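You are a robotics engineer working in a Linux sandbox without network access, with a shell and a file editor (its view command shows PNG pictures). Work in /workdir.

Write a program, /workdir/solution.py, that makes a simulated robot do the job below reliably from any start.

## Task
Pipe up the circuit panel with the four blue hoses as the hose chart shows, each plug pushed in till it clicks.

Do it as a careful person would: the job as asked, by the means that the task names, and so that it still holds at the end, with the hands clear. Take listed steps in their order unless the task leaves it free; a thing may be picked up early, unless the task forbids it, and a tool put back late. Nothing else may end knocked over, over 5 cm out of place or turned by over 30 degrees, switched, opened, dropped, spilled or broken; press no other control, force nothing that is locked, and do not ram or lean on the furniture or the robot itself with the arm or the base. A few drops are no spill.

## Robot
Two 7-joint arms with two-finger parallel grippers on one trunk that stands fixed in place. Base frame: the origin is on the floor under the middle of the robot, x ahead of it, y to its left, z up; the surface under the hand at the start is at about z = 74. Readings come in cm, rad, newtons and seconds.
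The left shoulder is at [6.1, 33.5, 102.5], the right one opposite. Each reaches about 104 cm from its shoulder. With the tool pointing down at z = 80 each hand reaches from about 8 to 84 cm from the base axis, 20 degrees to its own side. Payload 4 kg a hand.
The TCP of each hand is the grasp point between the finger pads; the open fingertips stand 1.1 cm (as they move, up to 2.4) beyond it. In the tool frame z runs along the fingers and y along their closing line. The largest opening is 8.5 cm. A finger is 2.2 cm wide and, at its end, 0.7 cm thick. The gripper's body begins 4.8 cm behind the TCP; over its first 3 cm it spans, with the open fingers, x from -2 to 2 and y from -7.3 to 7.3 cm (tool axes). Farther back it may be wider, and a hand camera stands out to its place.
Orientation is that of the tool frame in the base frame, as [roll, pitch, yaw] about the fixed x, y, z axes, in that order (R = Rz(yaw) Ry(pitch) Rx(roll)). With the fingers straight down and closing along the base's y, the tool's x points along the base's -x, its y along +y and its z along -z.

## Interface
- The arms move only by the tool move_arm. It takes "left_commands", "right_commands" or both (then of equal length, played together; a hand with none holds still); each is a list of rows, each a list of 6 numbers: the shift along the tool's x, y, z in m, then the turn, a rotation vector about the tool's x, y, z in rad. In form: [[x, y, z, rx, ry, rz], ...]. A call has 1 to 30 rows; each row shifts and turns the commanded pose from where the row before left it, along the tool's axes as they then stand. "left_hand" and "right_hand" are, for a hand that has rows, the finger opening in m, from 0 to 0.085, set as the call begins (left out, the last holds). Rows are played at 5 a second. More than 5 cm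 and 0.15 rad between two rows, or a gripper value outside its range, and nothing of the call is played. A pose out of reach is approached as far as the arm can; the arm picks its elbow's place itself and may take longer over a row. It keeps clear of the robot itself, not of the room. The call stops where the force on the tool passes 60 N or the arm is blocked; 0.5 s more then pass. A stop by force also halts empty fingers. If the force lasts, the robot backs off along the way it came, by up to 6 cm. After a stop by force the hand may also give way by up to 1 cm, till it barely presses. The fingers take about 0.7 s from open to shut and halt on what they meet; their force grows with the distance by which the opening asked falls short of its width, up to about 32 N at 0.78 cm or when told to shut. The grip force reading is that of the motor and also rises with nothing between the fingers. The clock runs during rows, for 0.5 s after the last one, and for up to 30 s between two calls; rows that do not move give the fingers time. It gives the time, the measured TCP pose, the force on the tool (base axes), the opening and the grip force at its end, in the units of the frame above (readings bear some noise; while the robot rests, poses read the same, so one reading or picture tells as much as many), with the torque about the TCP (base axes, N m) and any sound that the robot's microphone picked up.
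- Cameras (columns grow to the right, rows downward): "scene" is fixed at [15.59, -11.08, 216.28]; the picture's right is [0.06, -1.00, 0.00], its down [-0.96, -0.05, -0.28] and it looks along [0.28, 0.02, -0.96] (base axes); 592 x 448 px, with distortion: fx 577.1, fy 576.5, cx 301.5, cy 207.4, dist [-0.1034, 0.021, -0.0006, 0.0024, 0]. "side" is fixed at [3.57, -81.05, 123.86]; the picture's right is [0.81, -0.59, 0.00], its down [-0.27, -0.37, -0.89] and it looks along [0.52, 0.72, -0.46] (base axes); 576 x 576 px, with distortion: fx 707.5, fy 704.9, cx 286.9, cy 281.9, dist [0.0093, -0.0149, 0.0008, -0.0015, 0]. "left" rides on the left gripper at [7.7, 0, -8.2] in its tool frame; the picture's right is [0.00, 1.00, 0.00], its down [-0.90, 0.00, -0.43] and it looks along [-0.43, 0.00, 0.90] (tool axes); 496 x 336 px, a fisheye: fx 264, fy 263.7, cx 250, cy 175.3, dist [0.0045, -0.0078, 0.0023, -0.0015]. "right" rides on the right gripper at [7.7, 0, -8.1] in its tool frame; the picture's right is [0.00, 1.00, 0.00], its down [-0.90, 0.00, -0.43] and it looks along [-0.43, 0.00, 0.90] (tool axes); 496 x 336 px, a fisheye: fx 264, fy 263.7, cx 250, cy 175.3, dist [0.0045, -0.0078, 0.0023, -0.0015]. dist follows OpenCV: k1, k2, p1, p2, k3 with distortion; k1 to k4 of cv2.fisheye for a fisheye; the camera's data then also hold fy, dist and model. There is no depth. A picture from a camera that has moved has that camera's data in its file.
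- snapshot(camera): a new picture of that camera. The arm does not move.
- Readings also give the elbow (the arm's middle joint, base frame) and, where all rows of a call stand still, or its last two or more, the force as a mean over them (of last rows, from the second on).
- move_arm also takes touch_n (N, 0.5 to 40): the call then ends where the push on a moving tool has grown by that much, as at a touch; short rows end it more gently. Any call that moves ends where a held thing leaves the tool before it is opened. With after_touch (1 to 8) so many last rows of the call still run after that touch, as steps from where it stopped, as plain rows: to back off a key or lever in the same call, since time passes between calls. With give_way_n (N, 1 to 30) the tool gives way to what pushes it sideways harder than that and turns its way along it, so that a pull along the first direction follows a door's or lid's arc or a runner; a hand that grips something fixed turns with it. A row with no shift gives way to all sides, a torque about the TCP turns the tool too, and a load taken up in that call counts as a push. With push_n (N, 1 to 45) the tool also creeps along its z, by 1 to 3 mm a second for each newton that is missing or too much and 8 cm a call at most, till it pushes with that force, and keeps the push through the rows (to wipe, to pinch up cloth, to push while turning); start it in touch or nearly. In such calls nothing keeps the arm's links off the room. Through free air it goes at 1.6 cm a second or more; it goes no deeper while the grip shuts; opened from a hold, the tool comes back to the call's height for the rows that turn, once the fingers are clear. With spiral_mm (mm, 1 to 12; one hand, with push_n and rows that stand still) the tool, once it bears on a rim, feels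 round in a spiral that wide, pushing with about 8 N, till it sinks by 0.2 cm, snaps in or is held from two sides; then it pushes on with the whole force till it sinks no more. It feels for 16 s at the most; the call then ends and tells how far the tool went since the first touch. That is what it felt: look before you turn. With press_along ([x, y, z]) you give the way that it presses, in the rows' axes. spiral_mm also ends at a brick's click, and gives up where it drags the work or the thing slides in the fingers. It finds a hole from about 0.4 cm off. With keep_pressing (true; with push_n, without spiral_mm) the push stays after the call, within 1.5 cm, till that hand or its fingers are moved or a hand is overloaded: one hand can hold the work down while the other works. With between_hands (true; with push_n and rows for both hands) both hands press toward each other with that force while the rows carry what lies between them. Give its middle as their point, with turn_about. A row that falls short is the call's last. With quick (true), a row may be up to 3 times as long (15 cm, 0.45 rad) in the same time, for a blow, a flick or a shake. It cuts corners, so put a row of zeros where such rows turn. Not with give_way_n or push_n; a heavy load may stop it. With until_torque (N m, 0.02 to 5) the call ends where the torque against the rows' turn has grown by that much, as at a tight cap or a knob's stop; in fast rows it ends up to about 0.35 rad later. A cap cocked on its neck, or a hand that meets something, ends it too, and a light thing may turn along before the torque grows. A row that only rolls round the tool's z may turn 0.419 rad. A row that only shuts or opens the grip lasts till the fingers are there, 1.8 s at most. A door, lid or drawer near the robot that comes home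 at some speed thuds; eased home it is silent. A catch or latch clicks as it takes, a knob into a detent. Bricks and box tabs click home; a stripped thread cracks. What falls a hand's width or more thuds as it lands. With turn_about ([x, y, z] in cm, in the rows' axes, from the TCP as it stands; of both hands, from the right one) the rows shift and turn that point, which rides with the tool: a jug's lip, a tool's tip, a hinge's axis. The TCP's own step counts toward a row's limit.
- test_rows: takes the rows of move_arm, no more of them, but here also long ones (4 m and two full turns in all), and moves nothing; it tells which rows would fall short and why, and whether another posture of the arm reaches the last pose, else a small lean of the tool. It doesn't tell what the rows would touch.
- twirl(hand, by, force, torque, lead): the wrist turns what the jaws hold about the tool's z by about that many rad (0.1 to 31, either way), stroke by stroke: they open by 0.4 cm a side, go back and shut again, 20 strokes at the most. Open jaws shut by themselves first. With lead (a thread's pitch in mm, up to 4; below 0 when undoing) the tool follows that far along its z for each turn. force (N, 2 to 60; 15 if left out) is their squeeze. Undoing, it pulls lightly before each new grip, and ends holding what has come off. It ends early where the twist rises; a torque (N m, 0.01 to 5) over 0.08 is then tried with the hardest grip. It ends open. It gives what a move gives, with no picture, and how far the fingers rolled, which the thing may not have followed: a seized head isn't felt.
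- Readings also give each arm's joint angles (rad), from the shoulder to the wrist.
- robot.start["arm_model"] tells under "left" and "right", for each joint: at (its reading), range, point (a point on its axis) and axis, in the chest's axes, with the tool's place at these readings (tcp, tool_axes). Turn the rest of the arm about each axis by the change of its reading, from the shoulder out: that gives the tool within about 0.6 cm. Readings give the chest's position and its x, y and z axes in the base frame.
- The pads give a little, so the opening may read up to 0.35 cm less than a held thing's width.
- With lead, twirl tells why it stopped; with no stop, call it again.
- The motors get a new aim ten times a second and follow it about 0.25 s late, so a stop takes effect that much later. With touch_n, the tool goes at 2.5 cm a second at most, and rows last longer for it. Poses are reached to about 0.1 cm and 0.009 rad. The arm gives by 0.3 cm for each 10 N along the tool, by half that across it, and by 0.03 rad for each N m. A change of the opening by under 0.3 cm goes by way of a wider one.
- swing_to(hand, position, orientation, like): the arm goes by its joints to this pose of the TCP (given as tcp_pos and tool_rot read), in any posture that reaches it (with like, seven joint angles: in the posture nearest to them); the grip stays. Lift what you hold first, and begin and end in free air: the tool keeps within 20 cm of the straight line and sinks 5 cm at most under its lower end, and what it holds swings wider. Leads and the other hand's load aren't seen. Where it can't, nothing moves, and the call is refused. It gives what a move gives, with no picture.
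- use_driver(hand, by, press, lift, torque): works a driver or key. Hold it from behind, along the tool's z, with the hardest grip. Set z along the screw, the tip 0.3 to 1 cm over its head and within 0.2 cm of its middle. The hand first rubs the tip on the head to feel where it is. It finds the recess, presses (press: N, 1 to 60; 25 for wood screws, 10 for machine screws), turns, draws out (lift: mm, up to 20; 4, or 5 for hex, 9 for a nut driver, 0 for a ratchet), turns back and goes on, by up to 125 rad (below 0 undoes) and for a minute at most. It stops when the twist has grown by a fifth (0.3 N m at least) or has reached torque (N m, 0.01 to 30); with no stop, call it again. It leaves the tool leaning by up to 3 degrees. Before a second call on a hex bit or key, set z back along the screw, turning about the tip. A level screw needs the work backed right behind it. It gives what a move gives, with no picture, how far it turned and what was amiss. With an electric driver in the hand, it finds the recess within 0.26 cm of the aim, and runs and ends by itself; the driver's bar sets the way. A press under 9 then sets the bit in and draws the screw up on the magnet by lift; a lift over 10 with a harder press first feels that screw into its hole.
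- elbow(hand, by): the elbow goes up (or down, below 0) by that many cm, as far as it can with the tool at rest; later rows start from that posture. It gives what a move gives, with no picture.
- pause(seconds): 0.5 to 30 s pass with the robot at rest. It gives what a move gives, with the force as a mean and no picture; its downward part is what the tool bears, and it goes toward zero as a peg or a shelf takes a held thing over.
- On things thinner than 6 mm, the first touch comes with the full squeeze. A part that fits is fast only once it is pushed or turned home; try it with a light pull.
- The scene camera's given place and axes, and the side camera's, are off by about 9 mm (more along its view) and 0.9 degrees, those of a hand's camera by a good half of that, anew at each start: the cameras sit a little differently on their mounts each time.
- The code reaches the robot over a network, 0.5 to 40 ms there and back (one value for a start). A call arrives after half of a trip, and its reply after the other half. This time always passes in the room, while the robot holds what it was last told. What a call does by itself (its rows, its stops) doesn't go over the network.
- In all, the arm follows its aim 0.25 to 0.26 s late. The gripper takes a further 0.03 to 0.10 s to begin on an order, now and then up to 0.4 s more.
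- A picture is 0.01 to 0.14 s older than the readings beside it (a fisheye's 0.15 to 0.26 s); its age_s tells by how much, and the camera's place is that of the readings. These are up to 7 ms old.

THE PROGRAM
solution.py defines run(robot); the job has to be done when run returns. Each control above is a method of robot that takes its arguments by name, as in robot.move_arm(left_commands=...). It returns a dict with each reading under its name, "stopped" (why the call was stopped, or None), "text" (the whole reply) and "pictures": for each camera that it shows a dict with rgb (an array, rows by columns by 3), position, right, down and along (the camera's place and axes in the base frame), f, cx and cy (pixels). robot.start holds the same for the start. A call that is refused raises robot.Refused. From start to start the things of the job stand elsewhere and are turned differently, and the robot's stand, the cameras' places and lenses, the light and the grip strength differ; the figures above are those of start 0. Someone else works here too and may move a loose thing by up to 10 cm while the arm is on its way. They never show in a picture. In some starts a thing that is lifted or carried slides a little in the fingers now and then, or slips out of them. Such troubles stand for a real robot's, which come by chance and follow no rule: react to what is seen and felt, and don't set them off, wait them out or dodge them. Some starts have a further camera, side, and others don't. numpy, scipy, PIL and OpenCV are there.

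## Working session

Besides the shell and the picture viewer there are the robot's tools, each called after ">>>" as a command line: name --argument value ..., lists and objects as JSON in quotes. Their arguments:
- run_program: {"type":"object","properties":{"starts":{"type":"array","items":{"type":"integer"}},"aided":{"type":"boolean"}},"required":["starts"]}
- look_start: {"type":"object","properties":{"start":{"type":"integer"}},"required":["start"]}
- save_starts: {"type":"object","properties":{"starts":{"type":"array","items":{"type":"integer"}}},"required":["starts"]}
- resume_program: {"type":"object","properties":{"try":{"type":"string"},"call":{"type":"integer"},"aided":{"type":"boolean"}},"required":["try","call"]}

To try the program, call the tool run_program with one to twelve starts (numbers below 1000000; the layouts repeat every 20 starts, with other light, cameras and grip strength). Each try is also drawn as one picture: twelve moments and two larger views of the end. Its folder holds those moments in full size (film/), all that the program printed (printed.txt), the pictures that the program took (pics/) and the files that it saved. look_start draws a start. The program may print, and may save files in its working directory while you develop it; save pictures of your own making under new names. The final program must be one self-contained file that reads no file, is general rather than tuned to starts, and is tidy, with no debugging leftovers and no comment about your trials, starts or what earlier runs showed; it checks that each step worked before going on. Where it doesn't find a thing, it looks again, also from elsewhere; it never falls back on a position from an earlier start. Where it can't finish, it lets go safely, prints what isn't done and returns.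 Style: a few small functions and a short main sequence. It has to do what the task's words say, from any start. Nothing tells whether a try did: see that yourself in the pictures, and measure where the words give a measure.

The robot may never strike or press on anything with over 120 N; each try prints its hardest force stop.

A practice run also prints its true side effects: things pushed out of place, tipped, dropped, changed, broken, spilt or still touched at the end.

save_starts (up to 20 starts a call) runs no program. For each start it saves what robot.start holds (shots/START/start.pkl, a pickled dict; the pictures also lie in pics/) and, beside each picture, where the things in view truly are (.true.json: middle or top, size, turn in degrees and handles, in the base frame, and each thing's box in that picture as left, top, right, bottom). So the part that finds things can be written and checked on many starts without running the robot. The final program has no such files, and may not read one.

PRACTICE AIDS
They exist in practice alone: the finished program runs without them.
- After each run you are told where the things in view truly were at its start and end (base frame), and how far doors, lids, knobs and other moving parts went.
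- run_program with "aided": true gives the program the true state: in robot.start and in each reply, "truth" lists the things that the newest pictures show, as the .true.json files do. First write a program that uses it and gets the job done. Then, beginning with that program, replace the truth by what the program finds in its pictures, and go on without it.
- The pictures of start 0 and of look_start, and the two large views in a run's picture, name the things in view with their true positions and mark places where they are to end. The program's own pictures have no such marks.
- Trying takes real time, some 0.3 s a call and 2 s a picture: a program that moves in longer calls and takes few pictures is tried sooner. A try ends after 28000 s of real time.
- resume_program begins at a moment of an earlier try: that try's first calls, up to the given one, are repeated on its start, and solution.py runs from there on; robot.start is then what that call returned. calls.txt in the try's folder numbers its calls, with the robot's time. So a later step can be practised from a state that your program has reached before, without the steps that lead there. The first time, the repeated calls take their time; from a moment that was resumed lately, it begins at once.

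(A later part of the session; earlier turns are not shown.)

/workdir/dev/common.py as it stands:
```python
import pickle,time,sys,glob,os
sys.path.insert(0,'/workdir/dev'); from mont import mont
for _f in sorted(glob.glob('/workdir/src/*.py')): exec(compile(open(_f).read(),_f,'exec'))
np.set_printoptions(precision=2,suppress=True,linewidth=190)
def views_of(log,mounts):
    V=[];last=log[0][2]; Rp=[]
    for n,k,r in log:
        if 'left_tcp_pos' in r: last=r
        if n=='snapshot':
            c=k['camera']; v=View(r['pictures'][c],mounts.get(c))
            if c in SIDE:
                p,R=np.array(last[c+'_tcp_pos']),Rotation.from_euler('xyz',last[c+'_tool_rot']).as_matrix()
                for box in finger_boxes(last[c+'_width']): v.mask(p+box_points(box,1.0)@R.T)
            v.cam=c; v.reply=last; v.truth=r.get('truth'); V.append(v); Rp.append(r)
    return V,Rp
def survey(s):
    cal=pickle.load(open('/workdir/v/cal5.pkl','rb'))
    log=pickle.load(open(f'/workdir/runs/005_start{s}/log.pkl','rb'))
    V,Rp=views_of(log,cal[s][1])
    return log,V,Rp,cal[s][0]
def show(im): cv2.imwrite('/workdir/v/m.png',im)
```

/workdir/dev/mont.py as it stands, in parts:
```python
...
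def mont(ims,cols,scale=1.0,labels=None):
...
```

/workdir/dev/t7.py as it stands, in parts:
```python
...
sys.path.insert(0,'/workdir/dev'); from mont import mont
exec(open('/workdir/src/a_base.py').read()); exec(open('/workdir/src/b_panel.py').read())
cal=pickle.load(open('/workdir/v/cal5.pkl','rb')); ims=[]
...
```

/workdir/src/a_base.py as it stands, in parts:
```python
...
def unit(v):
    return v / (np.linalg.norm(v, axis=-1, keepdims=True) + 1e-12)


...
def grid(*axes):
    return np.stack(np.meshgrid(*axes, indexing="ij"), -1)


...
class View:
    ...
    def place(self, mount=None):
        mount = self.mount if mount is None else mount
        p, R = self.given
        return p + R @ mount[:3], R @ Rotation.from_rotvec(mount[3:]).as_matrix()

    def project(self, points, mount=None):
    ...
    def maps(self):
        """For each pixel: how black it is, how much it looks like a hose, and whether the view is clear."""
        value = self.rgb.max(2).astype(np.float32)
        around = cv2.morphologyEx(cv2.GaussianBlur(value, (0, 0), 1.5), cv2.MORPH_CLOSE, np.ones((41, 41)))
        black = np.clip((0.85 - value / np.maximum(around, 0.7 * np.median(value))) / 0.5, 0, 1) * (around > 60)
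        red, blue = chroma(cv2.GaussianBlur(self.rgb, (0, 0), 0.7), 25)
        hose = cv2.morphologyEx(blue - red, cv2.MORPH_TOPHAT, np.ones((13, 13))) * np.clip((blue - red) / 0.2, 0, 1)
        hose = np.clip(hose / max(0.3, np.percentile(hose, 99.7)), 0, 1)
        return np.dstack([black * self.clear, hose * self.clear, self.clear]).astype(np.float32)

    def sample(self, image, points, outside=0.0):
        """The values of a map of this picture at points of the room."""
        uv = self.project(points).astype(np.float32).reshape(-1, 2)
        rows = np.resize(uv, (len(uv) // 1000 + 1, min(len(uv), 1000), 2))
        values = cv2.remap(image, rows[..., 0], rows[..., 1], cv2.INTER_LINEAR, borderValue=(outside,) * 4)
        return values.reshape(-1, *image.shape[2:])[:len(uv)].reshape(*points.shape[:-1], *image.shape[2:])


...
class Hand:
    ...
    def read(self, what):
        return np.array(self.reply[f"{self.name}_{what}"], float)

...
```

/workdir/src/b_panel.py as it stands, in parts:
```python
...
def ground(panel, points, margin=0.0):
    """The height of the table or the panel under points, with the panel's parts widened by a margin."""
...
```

View /workdir/v/m.png

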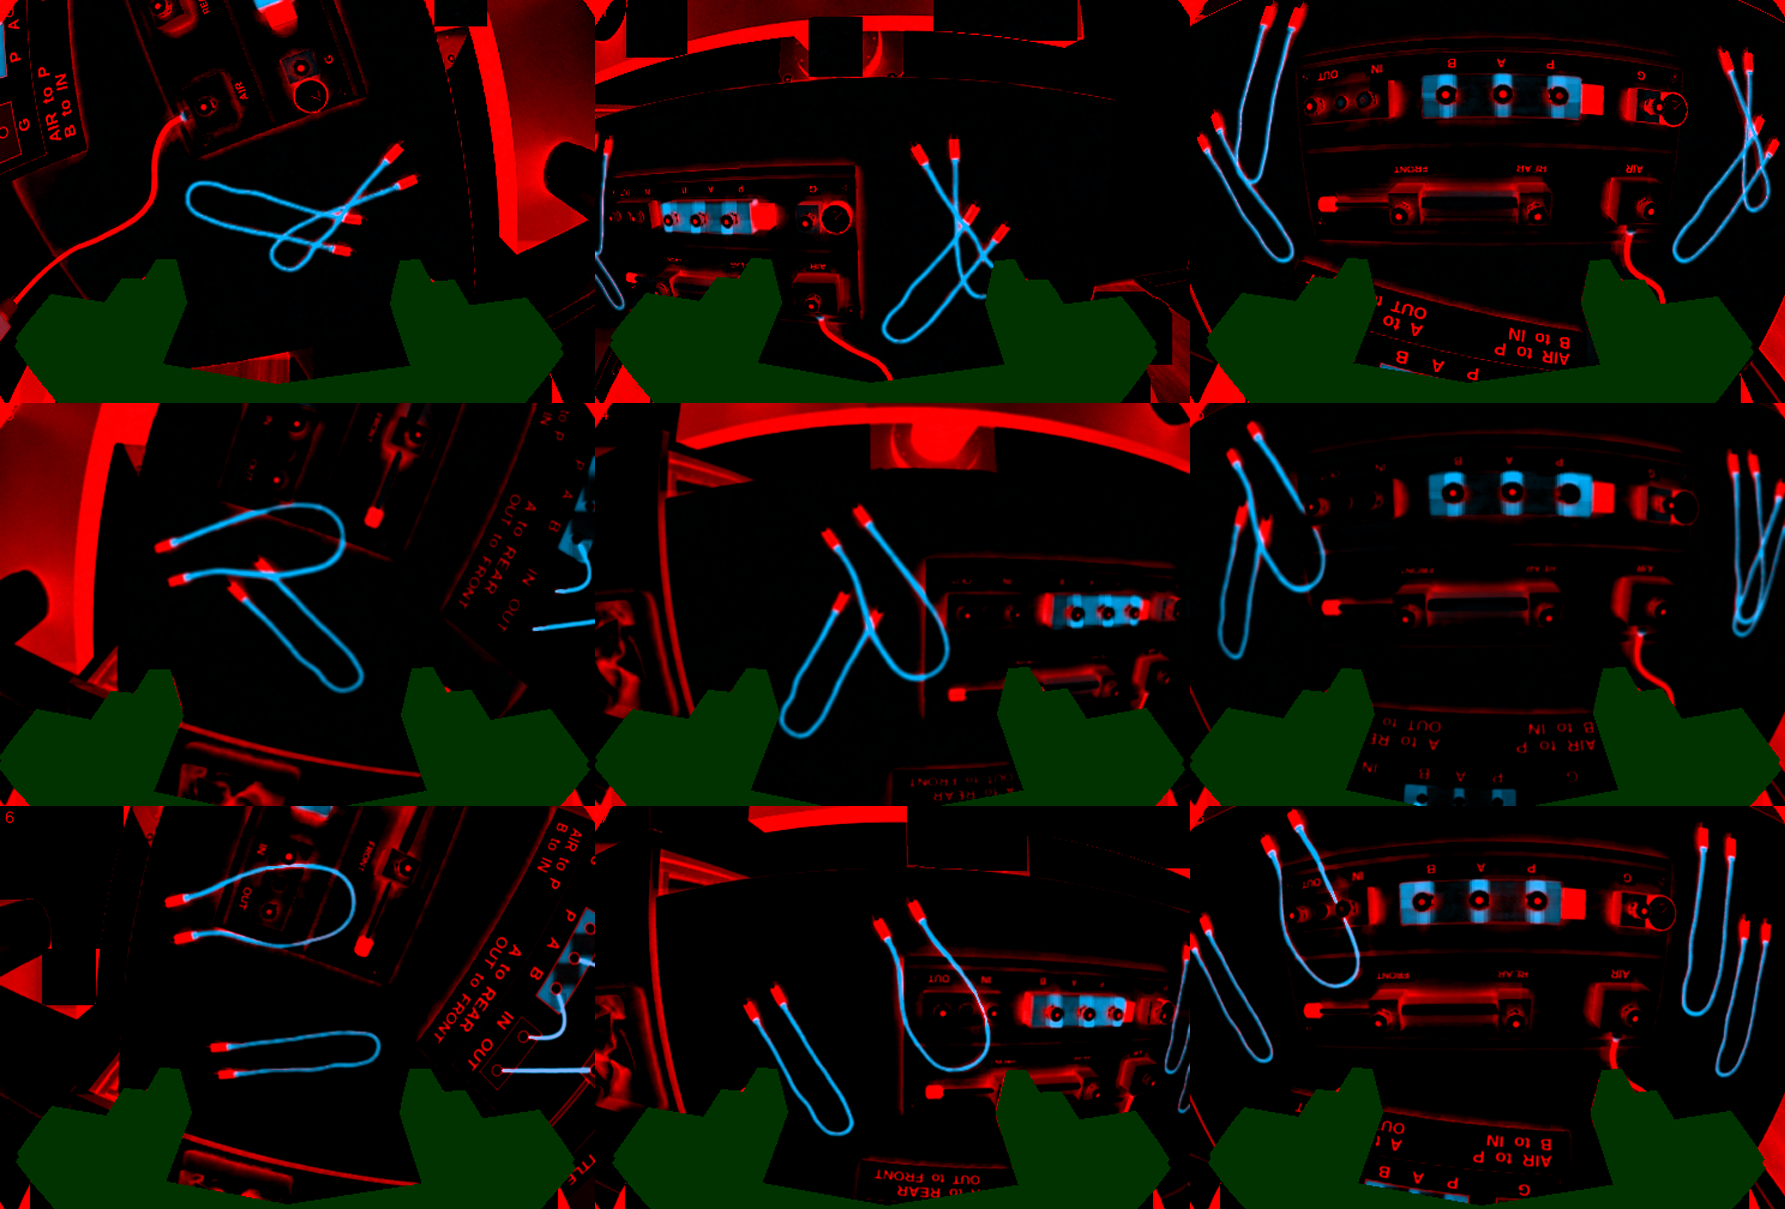

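```bash
cd /workdir && cat > src/d_hoses.py <<'EOF'


# ---------------------------------------------------------------- plugs and hoses
# A plug's place is (x, y, z, yaw, pitch): the middle of its black body and the way its tip points.

PLUG_RADIUS, PLUG_TIP, PLUG_TAIL, SEATED = 0.65, 2.3, 1.65, 1.3
HOSE_LENGTH, HOSE_STEP = 45.0, 0.75


def tip_way(plug):
    yaw, pitch = np.radians(np.moveaxis(plug[..., 3:], -1, 0))
    return np.stack([np.cos(yaw) * np.cos(pitch), np.sin(yaw) * np.cos(pitch), np.sin(pitch)], -1)


def plug_likeness(views, plugs):
    """How well each of these places fits a black barrel with a hose behind it; about 1 for a true plug."""
    middle, axis = plugs[:, None, :3], tip_way(plugs)[:, None]
    length, across = grid([-1.0, -0.35, 0.35, 1.0], [-1, 1]).reshape(-1, 2, 1).transpose(1, 0, 2)
    end, beside = grid([-1, 1], [-0.45, 0.45]).reshape(-1, 2, 1).transpose(1, 0, 2)
    total, weight = 0, 0
    for view in views:
        sight = middle - view.place()[0]
        normal = np.cross(axis, unit(sight))
        sine = np.maximum(np.linalg.norm(normal, axis=-1, keepdims=True), 0.3)
        normal, bulge = unit(normal), 0.47 * np.sqrt(np.maximum(1 - sine ** 2, 0))
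        outline = [np.concatenate([length * axis + across * (PLUG_RADIUS + gap) * normal,
                                   end * (1.3 + (bulge + gap) / sine) * axis + beside * normal], 1) for gap in (-0.22, 0.22)]
        inside, outside, line = (view.sample(view.maps, middle + points) for points in
                                 (*outline, np.array([[-2.0], [-2.6], [-3.2], [2.0]]) * axis))
        edge = inside[..., 0] - outside[..., 0]
        score = 0.6 * edge[:, :8].mean(1) + 0.4 * edge[:, 8:].mean(1) + line[..., 1] @ [0.2, 0.1, 0.05, -0.15]
        seen = outside[..., 2].min(1) * 900 / (sight[:, 0] ** 2).sum(1).clip(400)
        total, weight = total + seen * score, weight + seen
    return total / (weight + 0.1)


def fit_plug(views, panel, plug, spread):
    """The best place near a guess, and its likeness; a plug that can lie flat is taken to do so."""
    fits = []
    for flat in (True, False):
        best, random = np.array(plug, float), np.random.default_rng(0)
        for shrink in 0.7 ** np.arange(8):
            trials = best + random.normal(size=(200, 5)) * shrink * [spread, spread, spread, 15, 15]
            lowest = ground(panel, trials[:, :3]) + PLUG_RADIUS
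            trials[:, 2], trials[:, 4] = (lowest, 0) if flat else (np.maximum(trials[:, 2], lowest), trials[:, 4])
            best = trials[np.argsort(-plug_likeness(views, trials))[:15]].mean(0)
        fits.append((best, plug_likeness(views, best[None])[0]))
    return fits[0] if fits[0][1] > fits[1][1] - 0.03 else fits[1]


def find_plugs(views, panel):
    """The places of the plugs that the views show on the table and the panel."""
    space = grid(panel[0] + np.arange(-22, 36, 0.5), np.arange(-70, 70, 0.5), panel[2] + np.arange(0.65, 9, 0.6))
    black, _, clear = np.moveaxis([view.sample(cv2.blur(view.maps, (3, 3)), space) for view in views], -1, 0)
    dark = np.where(clear.sum(0) > 1.9, (black + 1 - clear).min(0), 0) * (space[..., 2] > ground(panel, space) + 0.4)
    dark = cv2.blur(dark.astype(np.float32), (2, 2), anchor=(0, 0)) * 0.3 + dark * 0.7
    seeds = space[dark > 0.6]
    ways = grid(np.arange(0, 360, 20), [-50, -25, 0, 25]).reshape(-1, 2)
    trials = np.concatenate([np.repeat(seeds, len(ways), 0), np.tile(ways, (len(seeds), 1))], 1)
    likeness = plug_likeness(views, trials) if len(trials) else np.zeros(1)
    plugs = []
    while likeness.max() > 0.4:
        seed = trials[likeness.argmax()]
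        plug, score = fit_plug(views, panel, seed, 0.4)
        if score > 0.5 and all(np.linalg.norm((plug - other)[:3]) > 1.2 for other in plugs):
            plugs.append(plug)
        likeness[np.linalg.norm((trials[:, :3] - seed[:3]) * [1, 1, 0.3], axis=1) < 1.3] = 0
    return plugs
EOF
cat > dev/t9.py <<'EOF'
exec(open('/workdir/dev/common.py').read())
def true_plugs(T):
    return [t for t in T if t['name']=='hose plug']
for s in (1,9,10,15,16):
    log,V,Rp,panel=survey(s)
    for idx in ((7,8),(14,15)):
        views=[V[i] for i in idx]; t0=time.time()
        P=find_plugs(views,panel); dt=time.time()-t0
        T=true_plugs(log[0][2]['truth'])+[t for v in V for t in true_plugs(v.truth)]
        print(s,idx,round(dt,1),len(P))
        for p in P:
            c=p[:3]-0.5*tip_way(p)*-1
            t=min(T,key=lambda t:np.linalg.norm(t['centre']-c))
            print('    ',p,plug_likeness(views,p[None]),c-t['centre'],round((p[3]-t['yaw']-90+90)%180-90,1),t['tilt'])
EOF
python dev/t9.py
```

```text
1 (7, 8) 0.7 10
     [ 42.39  28.91  74.63 151.04   0.  ] [1.03] [-0.05 -0.05 -0.07] 0.0 89
     [ 45.06  33.23  74.63 146.09   0.  ] [1.01] [-0.15  0.01 -0.07] 0.1 89
     [ 33.93  26.3   74.63 184.62   0.  ] [1.05] [-0.07 -0.04  0.03] -0.4 90
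     [ 34.79  21.95  74.63 210.06   0.  ] [1.11] [-0.05 -0.1   0.03] 0.1 90
     [ 42.25  27.36  77.78 167.17  37.24] [0.63] [-0.14 -1.75  3.38] 16.2 89
     [43.69  0.97 75.88 93.09  0.  ] [0.55] [  9.26 -20.33   1.28] 63.1 90
     [ 43.01   2.26  78.73 100.39   0.  ] [0.58] [  8.52 -19.05   4.13] 70.4 90
     [41.65  2.46 80.47 20.94 27.2 ] [0.51] [  7.66 -19.18   6.1 ] -9.1 90
     [ 40.56   1.75  78.87 318.6  -55.39] [0.53] [  6.37 -20.24   3.86] -71.4 90
     [ 44.61  30.16  79.46 167.17  32.29] [0.58] [2.2  1.06 5.03] 16.2 89
1 (14, 15) 1.1 7
     [ 29.13 -35.57  74.63 158.57   0.  ] [1.03] [-0.14  0.01  0.03] 1.6 90
     [ 30.6  -30.87  74.63 157.58   0.  ] [1.05] [-0.16  0.02  0.03] 0.6 90
     [ 41.76 -46.05  74.63 203.79   0.  ] [1.08] [-0.1  -0.05 -0.07] -0.2 88
     [ 44.41 -50.11  74.63 211.21   0.  ] [1.03] [-0.01 -0.07  0.03] 0.2 90
     [ 68.92 -28.83  75.28   9.04 -53.74] [0.53] [27.81 17.42  0.18] -15.0 88
     [ 52.56 -26.42  79.04 342.03 -55.53] [0.52] [11.43 19.69  3.93] -42.0 88
     [ 66.66 -28.56  78.5   -8.35 -47.16] [0.63] [25.6  17.59  3.44] -32.4 88
9 (7, 8) 0.6 9
     [ 35.52  41.64  74.64 191.63   0.  ] [1.14] [ 0.03 -0.06  0.04] 0.6 90
     [ 37.11  51.86  74.64 161.22   0.  ] [1.07] [-0.06 -0.08 -0.06] 0.2 89
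     [ 34.65  45.71  74.64 195.42   0.  ] [1.05] [ 0.07 -0.03  0.04] -0.6 90
     [ 37.44  55.2   74.64 164.52   0.  ] [1.03] [-0.04 -0.07  0.04] -0.5 90
     [ 36.97  50.87  77.19 178.9   40.9 ] [0.74] [-0.1  -1.23  2.81] 17.9 89
     [ 43.7   21.04  75.98  89.64 -28.71] [0.6] [  8.7  -20.12   1.14] 78.6 90
     [42.99 22.33 78.74 95.52  0.  ] [0.57] [  7.94 -18.78   4.14] 84.5 90
     [ 42.21  22.79  81.66 117.33  32.72] [0.54] [  7.02 -18.44   7.33] -73.7 90
     [ 58.18  28.6   75.96  -5.15 -46.52] [0.51] [ 23.52 -13.03   1.  ] -16.2 90
9 (14, 15) 1.4 5
     [ 33.4  -21.63  74.79 218.89 -26.17] [0.97] [-0.05 -0.01 -0.03] 4.9 90
     [ 30.73 -17.67  74.83 215.66 -26.9 ] [0.96] [-0.03 -0.03  0.01] 1.7 90
     [ 41.45 -20.73  74.64 149.54   0.  ] [0.91] [0.02 0.03 0.04] -0.5 90
     [ 43.71 -16.45  74.67 174.35 -66.66] [0.76] [ 0.11 -0.03 -0.39] 24.4 90
     [ 52.7   -6.05  79.18 288.9  -58.72] [0.5] [ 9.39 10.11  4.15] -41.1 90
10 (7, 8) 1.3 8
     [ 27.1   35.01  74.61 173.72   0.  ] [1.07] [ 0.   -0.03  0.01] -0.3 90
     [ 33.07  44.2   74.61 196.87   0.  ] [1.05] [-0.01 -0.04  0.01] -0.1 90
     [ 31.68  48.76  74.61 197.1    0.  ] [1.04] [-0.   -0.08  0.01] 0.1 90
     [ 26.55  30.25  74.61 172.21   0.  ] [1.03] [-0.05  0.02  0.01] -1.8 90
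     [37.85 17.49 78.71 97.1   0.  ] [0.54] [ 11.69 -12.31   4.11] -76.9 90
     [ 37.04  19.02  81.78  94.82 -26.11] [0.58] [ 10.9  -10.83   6.96] -79.2 90
     [ 53.2   23.59  75.91  -6.41 -46.72] [0.53] [27.44 -6.75  0.94] -0.4 90
     [38.65 16.03 75.86 95.74  0.  ] [0.53] [ 12.5  -13.77   1.26] -78.3 90
10 (14, 15) 2.9 6
     [ 26.93 -22.63  75.21 215.29 -26.52] [0.95] [-0.03  0.01  0.39] 2.3 90
     [ 32.73 -34.89  74.61 147.55   0.  ] [0.85] [0.   0.08 0.01] 0.5 90
     [ 24.44 -18.62  75.34 212.16 -25.88] [0.94] [0.06 0.04 0.52] -0.8 90
     [ 30.12 -38.91  74.61 147.34   0.  ] [0.82] [0.   0.06 0.01] 0.3 90
     [ 47.61 -11.03  79.01 296.28 -52.67] [0.52] [21.15 11.59  4.01] 83.3 90
     [ 32.22 -31.52  82.55 180.18 -58.04] [0.65] [-0.34  3.18  7.52] 33.2 90
15 (7, 8) 0.8 10
     [ 37.11  29.99  74.68 179.95   0.  ] [1.05] [-0.09 -0.01  0.08] 1.9 90
     [ 36.96  25.2   74.68 178.89   0.  ] [1.08] [-0.04  0.01  0.08] 0.9 90
     [ 37.45  36.5   74.68 215.29   0.  ] [1.01] [0.04 0.02 0.08] -0.7 90
     [ 34.68  40.43  74.68 215.57   0.  ] [0.98] [0.07 0.04 0.08] -0.4 90
     [ 41.66   9.49  82.51 100.07  -3.01] [0.65] [  5.07 -15.22   7.89] -77.9 90
     [42.81  7.53 78.78 98.02  0.  ] [0.64] [  6.24 -17.18   4.18] -80.0 90
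     [43.69  6.04 75.93 96.27  0.  ] [0.6] [  7.14 -18.66   1.33] -81.7 90
     [ 36.6   33.88  83.05 195.49 -57.76] [0.7] [-0.66 -2.39  8.03] -20.5 90
     [ 58.13  13.58  75.99  -8.44 -47.05] [0.54] [ 21.97 -11.67   1.03] -6.4 90
     [ 57.    13.88  78.06  -1.12 -55.25] [0.52] [ 20.79 -11.33   3.05] 0.9 90
15 (14, 15) 0.9 6
     [ 39.51 -32.97  74.68 190.94   0.  ] [1.08] [-0.08  0.03  0.08] -0.1 90
     [ 33.79 -39.7   74.85 218.36 -19.22] [1.11] [-0.08  0.    0.08] 5.4 90
     [ 36.49 -43.74  74.68 213.59   0.  ] [1.02] [-0.02 -0.01  0.08] 0.6 90
     [ 38.55 -28.29  74.68 192.01   0.  ] [1.03] [-0.04  0.    0.08] 1.0 90
     [ 37.06 -41.85  77.67 222.14 -26.16] [0.66] [0.63 1.85 2.85] 9.1 90
     [ 34.52 -38.31  77.45 218.25 -25.15] [0.72] [0.67 1.41 2.64] 5.3 90
16 (7, 8) 0.6 7
     [ 42.66  32.42  74.68 181.56   0.  ] [1.06] [-0.04  0.01  0.08] -1.4 90
     [ 32.46  29.06  74.68 178.83   0.  ] [1.05] [-0.04 -0.03  0.08] -0.2 90
     [ 42.47  37.19  74.68 183.75   0.  ] [1.05] [ 0.07 -0.04  0.08] 0.8 90
     [ 32.32  24.26  74.68 177.46   0.  ] [1.05] [-0.08 -0.02  0.08] -1.5 90
     [ 41.65   9.43  82.5  100.34  -3.41] [0.64] [  9.66 -14.38   7.88] -78.7 90
     [ 56.97  13.95  78.21  -6.2  -55.67] [0.51] [ 15.05 -18.48   3.2 ] -9.2 90
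     [ 58.29  13.74  76.01  -2.93 -43.42] [0.52] [ 16.45 -18.67   1.07] -5.9 90
16 (14, 15) 0.6 5
     [ 40.93 -41.58  74.68 204.99   0.  ] [1.01] [-0.12  0.    0.08] -1.0 90
     [ 30.46 -23.6   74.68 209.17   0.  ] [1.04] [-0.07 -0.14  0.08] 1.2 90
     [ 43.05 -45.86  74.68 206.37   0.  ] [0.92] [-0.1   0.01  0.08] 0.4 90
     [ 32.7  -27.85  74.68 207.92   0.  ] [1.02] [-0.14 -0.18  0.08] -0.1 90
     [ 52.6  -21.16  79.08 301.56 -50.95] [0.52] [20.36  6.48  4.1 ] -86.4 90
```

```bash
cd /workdir && cat > /tmp/a.py <<'EOF'
exec(open('/workdir/dev/common.py').read())
ims=[]
for s,idx,pts in ((10,(14,15),[(26.93,-22.63),(32.73,-34.89)]),(9,(14,15),[(33.4,-21.63),(43.7,-16.45)]),(1,(7,8),[(42.39,28.91),(33.93,26.3)])):
    log,V,Rp,panel=survey(s)
    for pt in pts:
      for i in idx:
        u,v=V[i].project(np.r_[pt,74.65]).astype(int)
        m=V[i].maps
        mm=(np.dstack([m[...,1],m[...,1]*0.7+0.2*(1-m[...,2]),m[...,0]])*255).astype(np.uint8)
        for im in (V[i].rgb[:,:,::-1],mm):
            ims.append(cv2.getRectSubPix(np.ascontiguousarray(im),(50,50),(float(u),float(v))))
show(mont(ims,8,4.5))
EOF
python /tmp/a.py
```

```text
(no output)
```

View /workdir/v/m.png

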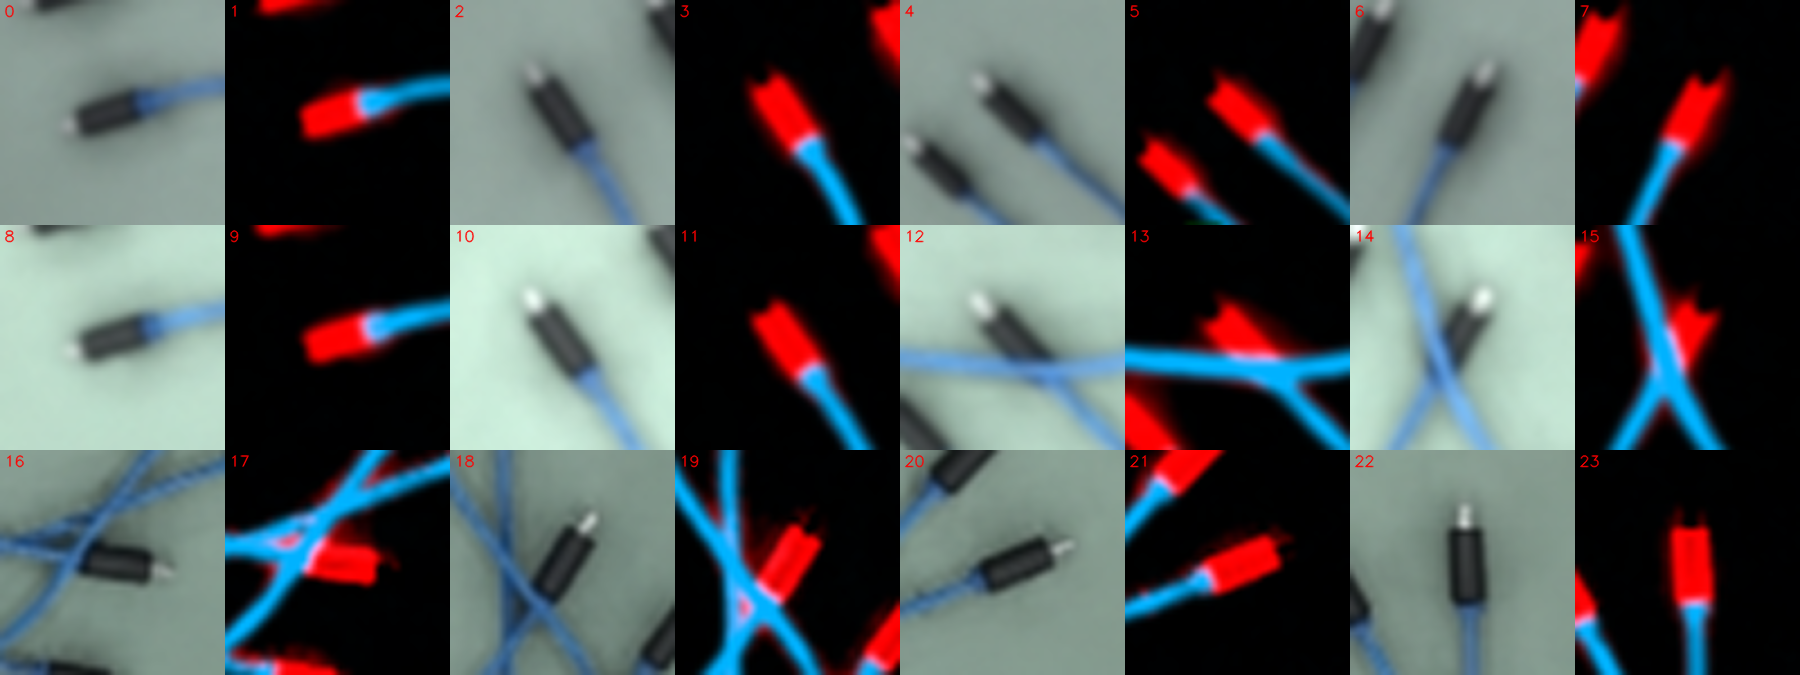

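```bash
cd /workdir && python - <<'EOF'
s=open('src/a_base.py').read()
s=s.replace("np.clip((0.85 - value / np.maximum(around, 0.7 * np.median(value))) / 0.5, 0, 1) * (around > 60)","np.clip((0.76 - value / np.maximum(around, 0.7 * np.median(value))) / 0.46, 0, 1)")
s=s.replace("np.dstack([black * self.clear, hose * self.clear, self.clear]).astype(np.float32)","(np.dstack([black * (1 - hose), hose, np.ones_like(hose)]) * self.clear[..., None]).astype(np.float32)")
open('src/a_base.py','w').write(s)
s=open('src/d_hoses.py').read()
s=s.replace("0.6 * edge[:, :8].mean(1) + 0.4 * edge[:, 8:].mean(1) + line[..., 1] @ [0.2, 0.1, 0.05, -0.15]",
"0.6 * (edge + 0.4 * inside[..., 1])[:, :8].mean(1) + 0.4 * edge[:, 8:].mean(1) + line[..., 1] @ [0.15, 0.1, 0.05, -0.1]")
s=s.replace("return fits[0] if fits[0][1] > fits[1][1] - 0.03 else fits[1]","global FITS; FITS=fits\n    return fits[0] if fits[0][1] > fits[1][1] - 0.06 else fits[1]")
open('src/d_hoses.py','w').write(s)
s=open('dev/t9.py').read()
s=s.replace("t['tilt'])","t['tilt'],'|',(fit_plug(views,panel,p,0.3),FITS[1][0][2:],round(FITS[1][1]-FITS[0][1],3))[1:])")
open('dev/t9.py','w').write(s)
EOF
python dev/t9.py
```

```text
1 (7, 8) 1.0 6
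     [ 42.33  28.91  74.63 151.64   0.  ] [0.95] [-0.11 -0.05 -0.07] 0.6 89 | (array([ 74.67, 149.59,  -4.18]), np.float64(0.01))
     [ 34.72  21.93  74.63 209.62   0.  ] [1.1] [-0.12 -0.12  0.03] -0.4 90 | (array([ 74.64, 209.46,  -1.56]), np.float64(0.001))
     [ 45.04  33.25  74.63 146.32   0.  ] [0.99] [-0.18  0.02 -0.07] 0.3 89 | (array([ 74.74, 147.06,   1.61]), np.float64(-0.002))
     [ 33.87  26.29  74.63 184.42   0.  ] [1.05] [-0.13 -0.05  0.03] -0.6 90 | (array([ 74.64, 184.16,  -0.66]), np.float64(0.0))
     [43.61  1.   75.88 89.32  0.  ] [0.53] [  9.22 -20.3    1.28] 59.3 90 | (array([75.9 , 89.77,  1.89]), np.float64(-0.001))
     [42.85  2.44 78.73 95.65  0.  ] [0.53] [  8.4  -18.86   4.13] 65.6 90 | (array([ 78.74, 100.61,  20.37]), np.float64(0.034))
1 (14, 15) 0.6 5
     [ 29.08 -35.56  74.63 158.05   0.  ] [1.04] [-0.19  0.02  0.03] 1.0 90 | (array([ 74.64, 156.01,   7.68]), np.float64(0.021))
     [ 41.72 -46.07  74.63 203.26   0.  ] [1.05] [-0.14 -0.06 -0.07] -0.7 88 | (array([ 74.71, 201.83,   3.17]), np.float64(-0.003))
     [ 30.59 -30.86  74.63 157.39   0.  ] [1.05] [-0.17  0.03  0.03] 0.4 90 | (array([ 74.64, 156.33,   8.2 ]), np.float64(0.024))
     [ 44.37 -50.14  74.63 211.2    0.  ] [1.] [-0.05 -0.1   0.03] 0.2 90 | (array([ 74.68, 211.45,  -0.26]), np.float64(-0.001))
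     [ 52.5  -26.39  79.04 340.68 -52.85] [0.54] [11.39 19.71  3.94] -43.3 88 | (array([ 79.04, 340.8 , -53.05]), np.float64(0.219))
9 (7, 8) 0.6 6
     [ 37.07  51.87  74.64 161.45   0.  ] [1.04] [-0.1  -0.07 -0.06] 0.5 89 | (array([ 74.71, 161.76,   0.86]), np.float64(0.001))
     [ 35.48  41.62  74.64 192.06   0.  ] [1.08] [-0.01 -0.09  0.04] 1.1 90 | (array([ 74.65, 192.59,   1.87]), np.float64(-0.003))
     [ 37.38  55.23  74.64 164.9    0.  ] [1.01] [-0.1  -0.04  0.04] -0.1 90 | (array([ 74.65, 165.34,   1.13]), np.float64(0.001))
     [ 34.58  45.69  74.64 196.05   0.  ] [1.03] [-0.   -0.05  0.04] 0.1 90 | (array([ 74.64, 196.64,   2.85]), np.float64(0.002))
     [43.64 20.97 75.89 90.38  0.  ] [0.51] [  8.64 -20.13   1.29] 79.4 90 | (array([76.22, 96.89,  7.42]), np.float64(-0.042))
     [42.91 22.5  78.74 96.19  0.  ] [0.54] [  7.86 -18.6    4.14] 85.2 90 | (array([78.74, 98.9 , 18.56]), np.float64(0.045))
9 (14, 15) 0.9 5
     [ 33.39 -21.67  74.66 219.84 -31.29] [0.94] [-0.04 -0.04 -0.2 ] 5.8 90 | (array([ 74.66, 219.71, -31.46]), np.float64(0.106))
     [ 30.73 -17.68  74.79 216.11 -30.5 ] [0.92] [-0.02 -0.04 -0.06] 2.1 90 | (array([ 74.65, 216.15, -31.77]), np.float64(0.107))
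     [ 41.41 -20.71  74.64 149.58   0.  ] [0.85] [-0.02  0.04  0.04] -0.4 90 | (array([ 74.64, 145.93,  13.99]), np.float64(0.002))
     [ 43.9  -16.63  74.64 150.42   0.  ] [0.72] [0.07 0.02 0.04] 0.4 90 | (array([ 74.64, 149.59,   7.25]), np.float64(-0.003))
     [ 52.71  -6.03  79.05 291.94 -59.48] [0.56] [ 9.4  10.13  4.02] -38.1 90 | (array([ 79.04, 292.06, -59.49]), np.float64(0.16))
10 (7, 8) 0.6 5
     [ 27.03  35.01  74.61 174.09   0.  ] [0.99] [-0.07 -0.04  0.01] 0.1 90 | (array([ 74.62, 174.09,  -0.67]), np.float64(-0.002))
     [ 33.01  44.18  74.61 196.91   0.  ] [0.98] [-0.07 -0.07  0.01] -0.1 90 | (array([ 74.61, 196.43,  -1.33]), np.float64(0.0))
     [ 31.65  48.77  74.61 197.17   0.  ] [0.96] [-0.03 -0.08  0.01] 0.2 90 | (array([ 74.62, 196.68,  -1.02]), np.float64(-0.0))
     [ 26.52  30.26  74.61 172.58   0.  ] [0.96] [-0.08  0.03  0.01] -1.4 90 | (array([ 74.62, 172.66,   3.38]), np.float64(0.003))
     [37.71 17.48 78.71 86.98  0.  ] [0.51] [ 11.63 -12.32   4.11] -87.0 90 | (array([78.95, 89.01,  7.97]), np.float64(0.01))
10 (14, 15) 1.4 6
     [ 26.8  -22.75  74.68 215.92 -30.3 ] [0.92] [-0.15 -0.1  -0.17] 2.9 90 | (array([ 74.7 , 215.83, -30.74]), np.float64(0.088))
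     [ 32.69 -34.86  74.61 146.99   0.  ] [0.78] [-0.02  0.11  0.01] -0.0 90 | (array([ 74.74, 143.29,   9.78]), np.float64(0.001))
     [ 24.19 -18.78  74.67 211.97 -29.91] [0.9] [-0.18 -0.11 -0.18] -1.0 90 | (array([ 74.71, 212.21, -29.89]), np.float64(0.079))
     [ 30.11 -38.89  74.61 147.48   0.  ] [0.76] [-0.01  0.08  0.01] 0.5 90 | (array([ 74.65, 150.69,  -5.79]), np.float64(0.006))
     [ 47.66 -10.93  79.01 285.25 -53.51] [0.58] [21.13 11.69  4.01] 72.2 90 | (array([ 79.01, 285.44, -53.61]), np.float64(0.15))
     [ 32.16 -31.52  82.5  187.78 -63.29] [0.6] [-0.36  3.15  7.45] 40.8 90 | (array([ 82.53, 189.43, -63.8 ]), np.float64(0.596))
15 (7, 8) 0.7 8
     [ 37.08  29.99  74.68 179.61   0.  ] [1.] [-0.12 -0.01  0.08] 1.6 90 | (array([ 74.89, 178.62,  -4.24]), np.float64(0.014))
     [ 36.95  25.21  74.68 179.17   0.  ] [1.01] [-0.05  0.01  0.08] 1.2 90 | (array([ 74.85, 177.79,  -5.37]), np.float64(0.016))
     [ 34.62  40.38  74.68 215.25   0.  ] [0.92] [ 0.01 -0.01  0.08] -0.7 90 | (array([ 74.84, 211.62,  -8.4 ]), np.float64(0.026))
     [ 37.4   36.47  74.68 215.72   0.  ] [0.96] [-0.01 -0.02  0.08] -0.3 90 | (array([ 74.82, 215.26,  -0.97]), np.float64(0.009))
     [ 41.7    9.38  81.99  95.95 -29.13] [0.6] [  5.15 -15.39   7.15] -82.0 90 | (array([ 82.03,  95.43, -34.88]), np.float64(0.326))
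     [42.7   7.69 78.78 97.75  0.  ] [0.57] [  6.13 -17.02   4.18] -80.3 90 | (array([78.89, 97.83, -0.25]), np.float64(0.001))
     [43.65  6.16 75.93 98.08  0.  ] [0.53] [  7.08 -18.55   1.33] -79.9 90 | (array([75.94, 97.52, -5.09]), np.float64(0.001))
     [ 40.9    7.61  78.78 100.5    0.  ] [0.5] [  4.31 -17.1    4.18] -77.5 90 | (array([79.03, 94.18, -5.14]), np.float64(0.008))
15 (14, 15) 0.8 5
     [ 33.77 -39.73  74.86 220.6  -26.37] [1.05] [-0.07 -0.02  0.03] 7.6 90 | (array([ 74.85, 220.96, -26.93]), np.float64(0.087))
     [ 39.49 -32.99  74.68 191.12   0.  ] [1.04] [-0.11  0.02  0.08] 0.1 90 | (array([ 74.69, 188.45,   9.68]), np.float64(-0.009))
     [ 36.39 -43.75  74.81 224.85 -26.45] [1.02] [-0.03 -0.06 -0.01] 11.8 90 | (array([ 74.82, 225.27, -27.25]), np.float64(0.093))
     [ 38.53 -28.28  74.68 191.47   0.  ] [1.04] [-0.06  0.02  0.08] 0.5 90 | (array([ 74.73, 189.99,  11.03]), np.float64(-0.003))
     [ 52.73 -21.02  79.18 290.59 -52.45] [0.53] [14.74  7.09  4.18] -80.4 90 | (array([ 79.15, 290.58, -51.72]), np.float64(0.104))
16 (7, 8) 0.6 6
     [ 42.63  32.41  74.68 182.24   0.  ] [1.04] [-0.07 -0.01  0.08] -0.8 90 | (array([ 74.78, 182.15,  -0.79]), np.float64(0.003))
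     [ 32.4   29.05  74.68 178.49   0.  ] [1.05] [-0.1  -0.04  0.08] -0.5 90 | (array([ 74.85, 178.04,  -1.96]), np.float64(0.005))
     [ 42.45  37.2   74.68 183.19   0.  ] [1.03] [ 0.05 -0.03  0.08] 0.2 90 | (array([ 74.76, 182.1 ,  -2.13]), np.float64(0.0))
     [ 32.29  24.25  74.68 177.79   0.  ] [1.04] [-0.11 -0.03  0.08] -1.2 90 | (array([ 74.91, 178.09,   0.73]), np.float64(0.012))
     [ 41.65   9.52  82.03  97.52 -34.26] [0.59] [  9.69 -14.37   7.15] -81.5 90 | (array([ 82.11,  96.74, -42.62]), np.float64(0.526))
     [ 57.04  13.97  78.27  -3.29 -55.93] [0.5] [ 15.12 -18.44   3.26] -6.3 90 | (array([ 78.4 ,  -3.47, -56.5 ]), np.float64(0.238))
16 (14, 15) 0.7 6
     [ 40.92 -41.6   74.68 204.94   0.  ] [0.99] [-0.14 -0.01  0.08] -1.1 90 | (array([ 74.77, 205.26,   0.1 ]), np.float64(-0.004))
     [ 30.46 -23.62  74.68 208.98   0.  ] [1.04] [-0.08 -0.16  0.08] 1.0 90 | (array([ 74.71, 209.02,   0.12]), np.float64(-0.001))
     [ 32.7  -27.84  74.68 207.94   0.  ] [1.02] [-0.14 -0.18  0.08] -0.1 90 | (array([ 74.71, 207.71,   2.69]), np.float64(-0.001))
     [ 43.   -45.92  74.68 205.42   0.  ] [0.91] [-0.15 -0.03  0.08] -0.6 90 | (array([ 74.7 , 205.58,   0.55]), np.float64(-0.001))
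     [ 52.64 -21.08  79.09 296.9  -50.84] [0.54] [20.38  6.54  4.1 ] 88.9 90 | (array([ 79.08, 293.43, -50.76]), np.float64(0.134))
     [ 42.88 -44.76  76.38 220.81 -23.66] [0.68] [-0.17  1.04  1.58] 14.8 90 | (array([ 75.85, 222.56, -26.14]), np.float64(-0.129))
```

```bash
cd /workdir && python - <<'EOF'
s=open('src/d_hoses.py').read()
s=s.replace('''        normal, bulge = unit(normal), 0.47 * np.sqrt(np.maximum(1 - sine ** 2, 0))
''','''        cosine = (axis * unit(sight)).sum(-1, keepdims=True)
        normal, bulge = unit(normal), 0.47 * np.where(end > 0, np.abs(cosine), -cosine)
''')
open('src/d_hoses.py','w').write(s)
EOF
python dev/t9.py | grep -v "\[0\.[45]"
```

```text
1 (7, 8) 1.0 7
     [ 42.34  28.91  74.63 150.24   0.  ] [0.97] [-0.09 -0.04 -0.07] -0.8 89 | (array([ 74.68, 142.98, -14.2 ]), np.float64(0.038))
     [ 45.06  33.23  74.63 146.35   0.  ] [1.02] [-0.16  0.01 -0.07] 0.3 89 | (array([ 74.66, 145.71,  -1.48]), np.float64(0.001))
     [ 34.72  21.93  74.63 209.37   0.  ] [1.1] [-0.12 -0.12  0.03] -0.6 90 | (array([ 74.64, 209.4 ,  -2.94]), np.float64(0.003))
     [ 33.88  26.3   74.63 184.42   0.  ] [1.06] [-0.12 -0.04  0.03] -0.6 90 | (array([ 74.64, 184.65,  -0.12]), np.float64(-0.001))
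     [ 41.86  27.88  77.55 158.4   32.89] [0.72] [-0.53 -1.16  3.12] 7.4 89 | (array([ 77.12, 162.53,  38.92]), np.float64(-0.2))
1 (14, 15) 0.6 4
     [ 29.15 -35.58  74.63 158.05   0.  ] [1.07] [-0.11  0.01  0.03] 1.0 90 | (array([ 74.64, 156.79,   5.53]), np.float64(0.001))
     [ 30.64 -30.88  74.63 157.26   0.  ] [1.08] [-0.13  0.02  0.03] 0.3 90 | (array([ 74.64, 156.36,   6.27]), np.float64(0.003))
     [ 41.76 -46.06  74.63 203.38   0.  ] [1.07] [-0.1  -0.06 -0.07] -0.6 88 | (array([ 74.68, 202.42,   2.24]), np.float64(-0.006))
     [ 44.4  -50.12  74.63 211.13   0.  ] [1.02] [-0.03 -0.07  0.03] 0.1 90 | (array([ 74.67, 211.4 ,  -0.19]), np.float64(-0.002))
9 (7, 8) 0.6 7
     [ 37.11  51.86  74.64 161.17   0.  ] [1.08] [-0.06 -0.08 -0.06] 0.2 89 | (array([ 74.64, 159.63,  -3.39]), np.float64(0.0))
     [ 35.49  41.62  74.64 191.74   0.  ] [1.11] [ 0.   -0.08  0.04] 0.7 90 | (array([ 74.64, 191.09,  -2.3 ]), np.float64(0.004))
     [ 37.42  55.22  74.64 164.84   0.  ] [1.04] [-0.06 -0.05  0.04] -0.2 90 | (array([ 74.66, 162.45,  -4.88]), np.float64(0.005))
     [ 34.6   45.69  74.64 195.66   0.  ] [1.04] [ 0.02 -0.04  0.04] -0.3 90 | (array([ 74.64, 195.84,   0.52]), np.float64(0.0))
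9 (14, 15) 0.9 4
     [ 33.46 -21.63  74.64 213.51   0.  ] [0.89] [-0.06 -0.01  0.04] -0.5 90 | (array([ 74.66, 214.78,  -9.22]), np.float64(0.026))
     [ 30.76 -17.68  74.64 214.1    0.  ] [0.89] [-0.05 -0.06  0.04] 0.1 90 | (array([ 74.64, 215.  , -11.4 ]), np.float64(0.031))
     [ 41.41 -20.71  74.64 149.58   0.  ] [0.85] [-0.02  0.04  0.04] -0.4 90 | (array([ 74.64, 145.93,  13.99]), np.float64(0.002))
     [ 43.9  -16.63  74.64 150.46   0.  ] [0.72] [0.07 0.02 0.04] 0.5 90 | (array([ 74.64, 149.64,   6.9 ]), np.float64(-0.005))
10 (7, 8) 0.7 5
     [ 27.07  35.    74.61 173.8    0.  ] [1.04] [-0.03 -0.04  0.01] -0.2 90 | (array([ 74.61, 173.03,  -5.66]), np.float64(0.01))
     [ 33.    44.18  74.61 196.43   0.  ] [0.98] [-0.08 -0.06  0.01] -0.6 90 | (array([ 74.61, 195.68,  -2.56]), np.float64(0.003))
     [ 31.65  48.76  74.61 197.16   0.  ] [0.96] [-0.03 -0.08  0.01] 0.2 90 | (array([ 74.61, 195.28,  -3.86]), np.float64(0.004))
     [ 26.57  30.26  74.61 172.88   0.  ] [1.02] [-0.03  0.02  0.01] -1.1 90 | (array([ 74.62, 173.18,  -3.74]), np.float64(0.006))
10 (14, 15) 1.7 6
     [ 26.91 -22.7   74.61 212.92   0.  ] [0.89] [-0.11 -0.07  0.01] -0.1 90 | (array([ 74.63, 213.64, -10.38]), np.float64(0.028))
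     [ 30.11 -38.89  74.61 147.48   0.  ] [0.76] [-0.01  0.08  0.01] 0.5 90 | (array([ 74.65, 150.69,  -5.79]), np.float64(0.006))
     [ 24.32 -18.69  74.61 212.24   0.  ] [0.88] [-0.11 -0.06  0.01] -0.8 90 | (array([ 74.64, 212.65, -10.06]), np.float64(0.029))
     [ 32.69 -34.86  74.61 146.99   0.  ] [0.78] [-0.02  0.11  0.01] -0.0 90 | (array([ 74.74, 143.29,   9.78]), np.float64(0.001))
15 (7, 8) 0.9 7
     [ 37.09  29.99  74.68 179.74   0.  ] [1.02] [-0.11 -0.01  0.08] 1.7 90 | (array([ 74.87, 177.57,  -5.97]), np.float64(0.023))
     [ 36.96  25.21  74.68 178.96   0.  ] [1.03] [-0.04  0.02  0.08] 1.0 90 | (array([ 74.88, 177.34,  -9.64]), np.float64(0.028))
     [ 34.62  40.38  74.68 215.25   0.  ] [0.92] [ 0.01 -0.01  0.08] -0.7 90 | (array([ 74.84, 211.62,  -8.4 ]), np.float64(0.026))
     [ 37.4   36.47  74.68 215.72   0.  ] [0.96] [-0.01 -0.02  0.08] -0.3 90 | (array([ 74.84, 214.71,  -2.59]), np.float64(0.013))
     [ 41.56   9.64  82.41  99.71 -16.27] [0.61] [  4.98 -15.08   7.67] -78.3 90 | (array([ 82.46, 100.33, -12.84]), np.float64(0.374))
15 (14, 15) 0.9 4
     [ 39.5  -32.99  74.68 191.     0.  ] [1.07] [-0.09  0.02  0.08] -0.0 90 | (array([ 74.71, 189.39,   6.01]), np.float64(-0.023))
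     [ 36.48 -43.75  74.68 213.45   0.  ] [1.] [-0.04 -0.03  0.08] 0.5 90 | (array([ 74.72, 215.65,  -6.65]), np.float64(0.012))
     [ 33.83 -39.76  74.68 212.86   0.  ] [1.03] [-0.09 -0.04  0.08] -0.1 90 | (array([ 74.71, 214.07,  -4.8 ]), np.float64(0.008))
     [ 38.55 -28.28  74.68 191.35   0.  ] [1.08] [-0.04  0.02  0.08] 0.3 90 | (array([ 74.73, 190.44,   6.49]), np.float64(-0.019))
16 (7, 8) 0.6 5
     [ 42.63  32.41  74.68 182.28   0.  ] [1.04] [-0.07 -0.01  0.08] -0.7 90 | (array([ 74.81, 181.98,  -0.94]), np.float64(0.003))
     [ 32.43  29.04  74.68 178.02   0.  ] [1.09] [-0.07 -0.04  0.08] -1.0 90 | (array([ 74.8 , 177.67,  -2.65]), np.float64(0.005))
     [ 42.45  37.2   74.68 183.19   0.  ] [1.03] [ 0.05 -0.03  0.08] 0.2 90 | (array([ 74.77, 181.81,  -2.87]), np.float64(0.001))
     [ 32.33  24.26  74.68 177.79   0.  ] [1.07] [-0.07 -0.02  0.08] -1.2 90 | (array([ 74.89, 177.95,  -4.07]), np.float64(0.017))
16 (14, 15) 0.9 6
     [ 40.93 -41.59  74.68 205.16   0.  ] [1.03] [-0.12 -0.    0.08] -0.8 90 | (array([ 74.76, 205.06,   0.89]), np.float64(-0.008))
     [ 30.48 -23.6   74.68 209.09   0.  ] [1.1] [-0.06 -0.15  0.08] 1.1 90 | (array([ 74.69, 209.07,  -2.07]), np.float64(0.0))
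     [ 43.02 -45.9   74.68 206.14   0.  ] [0.93] [-0.12 -0.02  0.08] 0.1 90 | (array([ 74.69, 209.61,  -5.05]), np.float64(0.005))
     [ 32.74 -27.81  74.68 208.17   0.  ] [1.08] [-0.1  -0.15  0.08] 0.2 90 | (array([ 74.71, 208.36,  -0.14]), np.float64(-0.003))
     [ 42.93 -44.66  76.49 197.37  14.51] [0.69] [-0.23  1.29  2.01] -8.6 90 | (array([ 76.07, 178.68,  38.51]), np.float64(-0.123))
```

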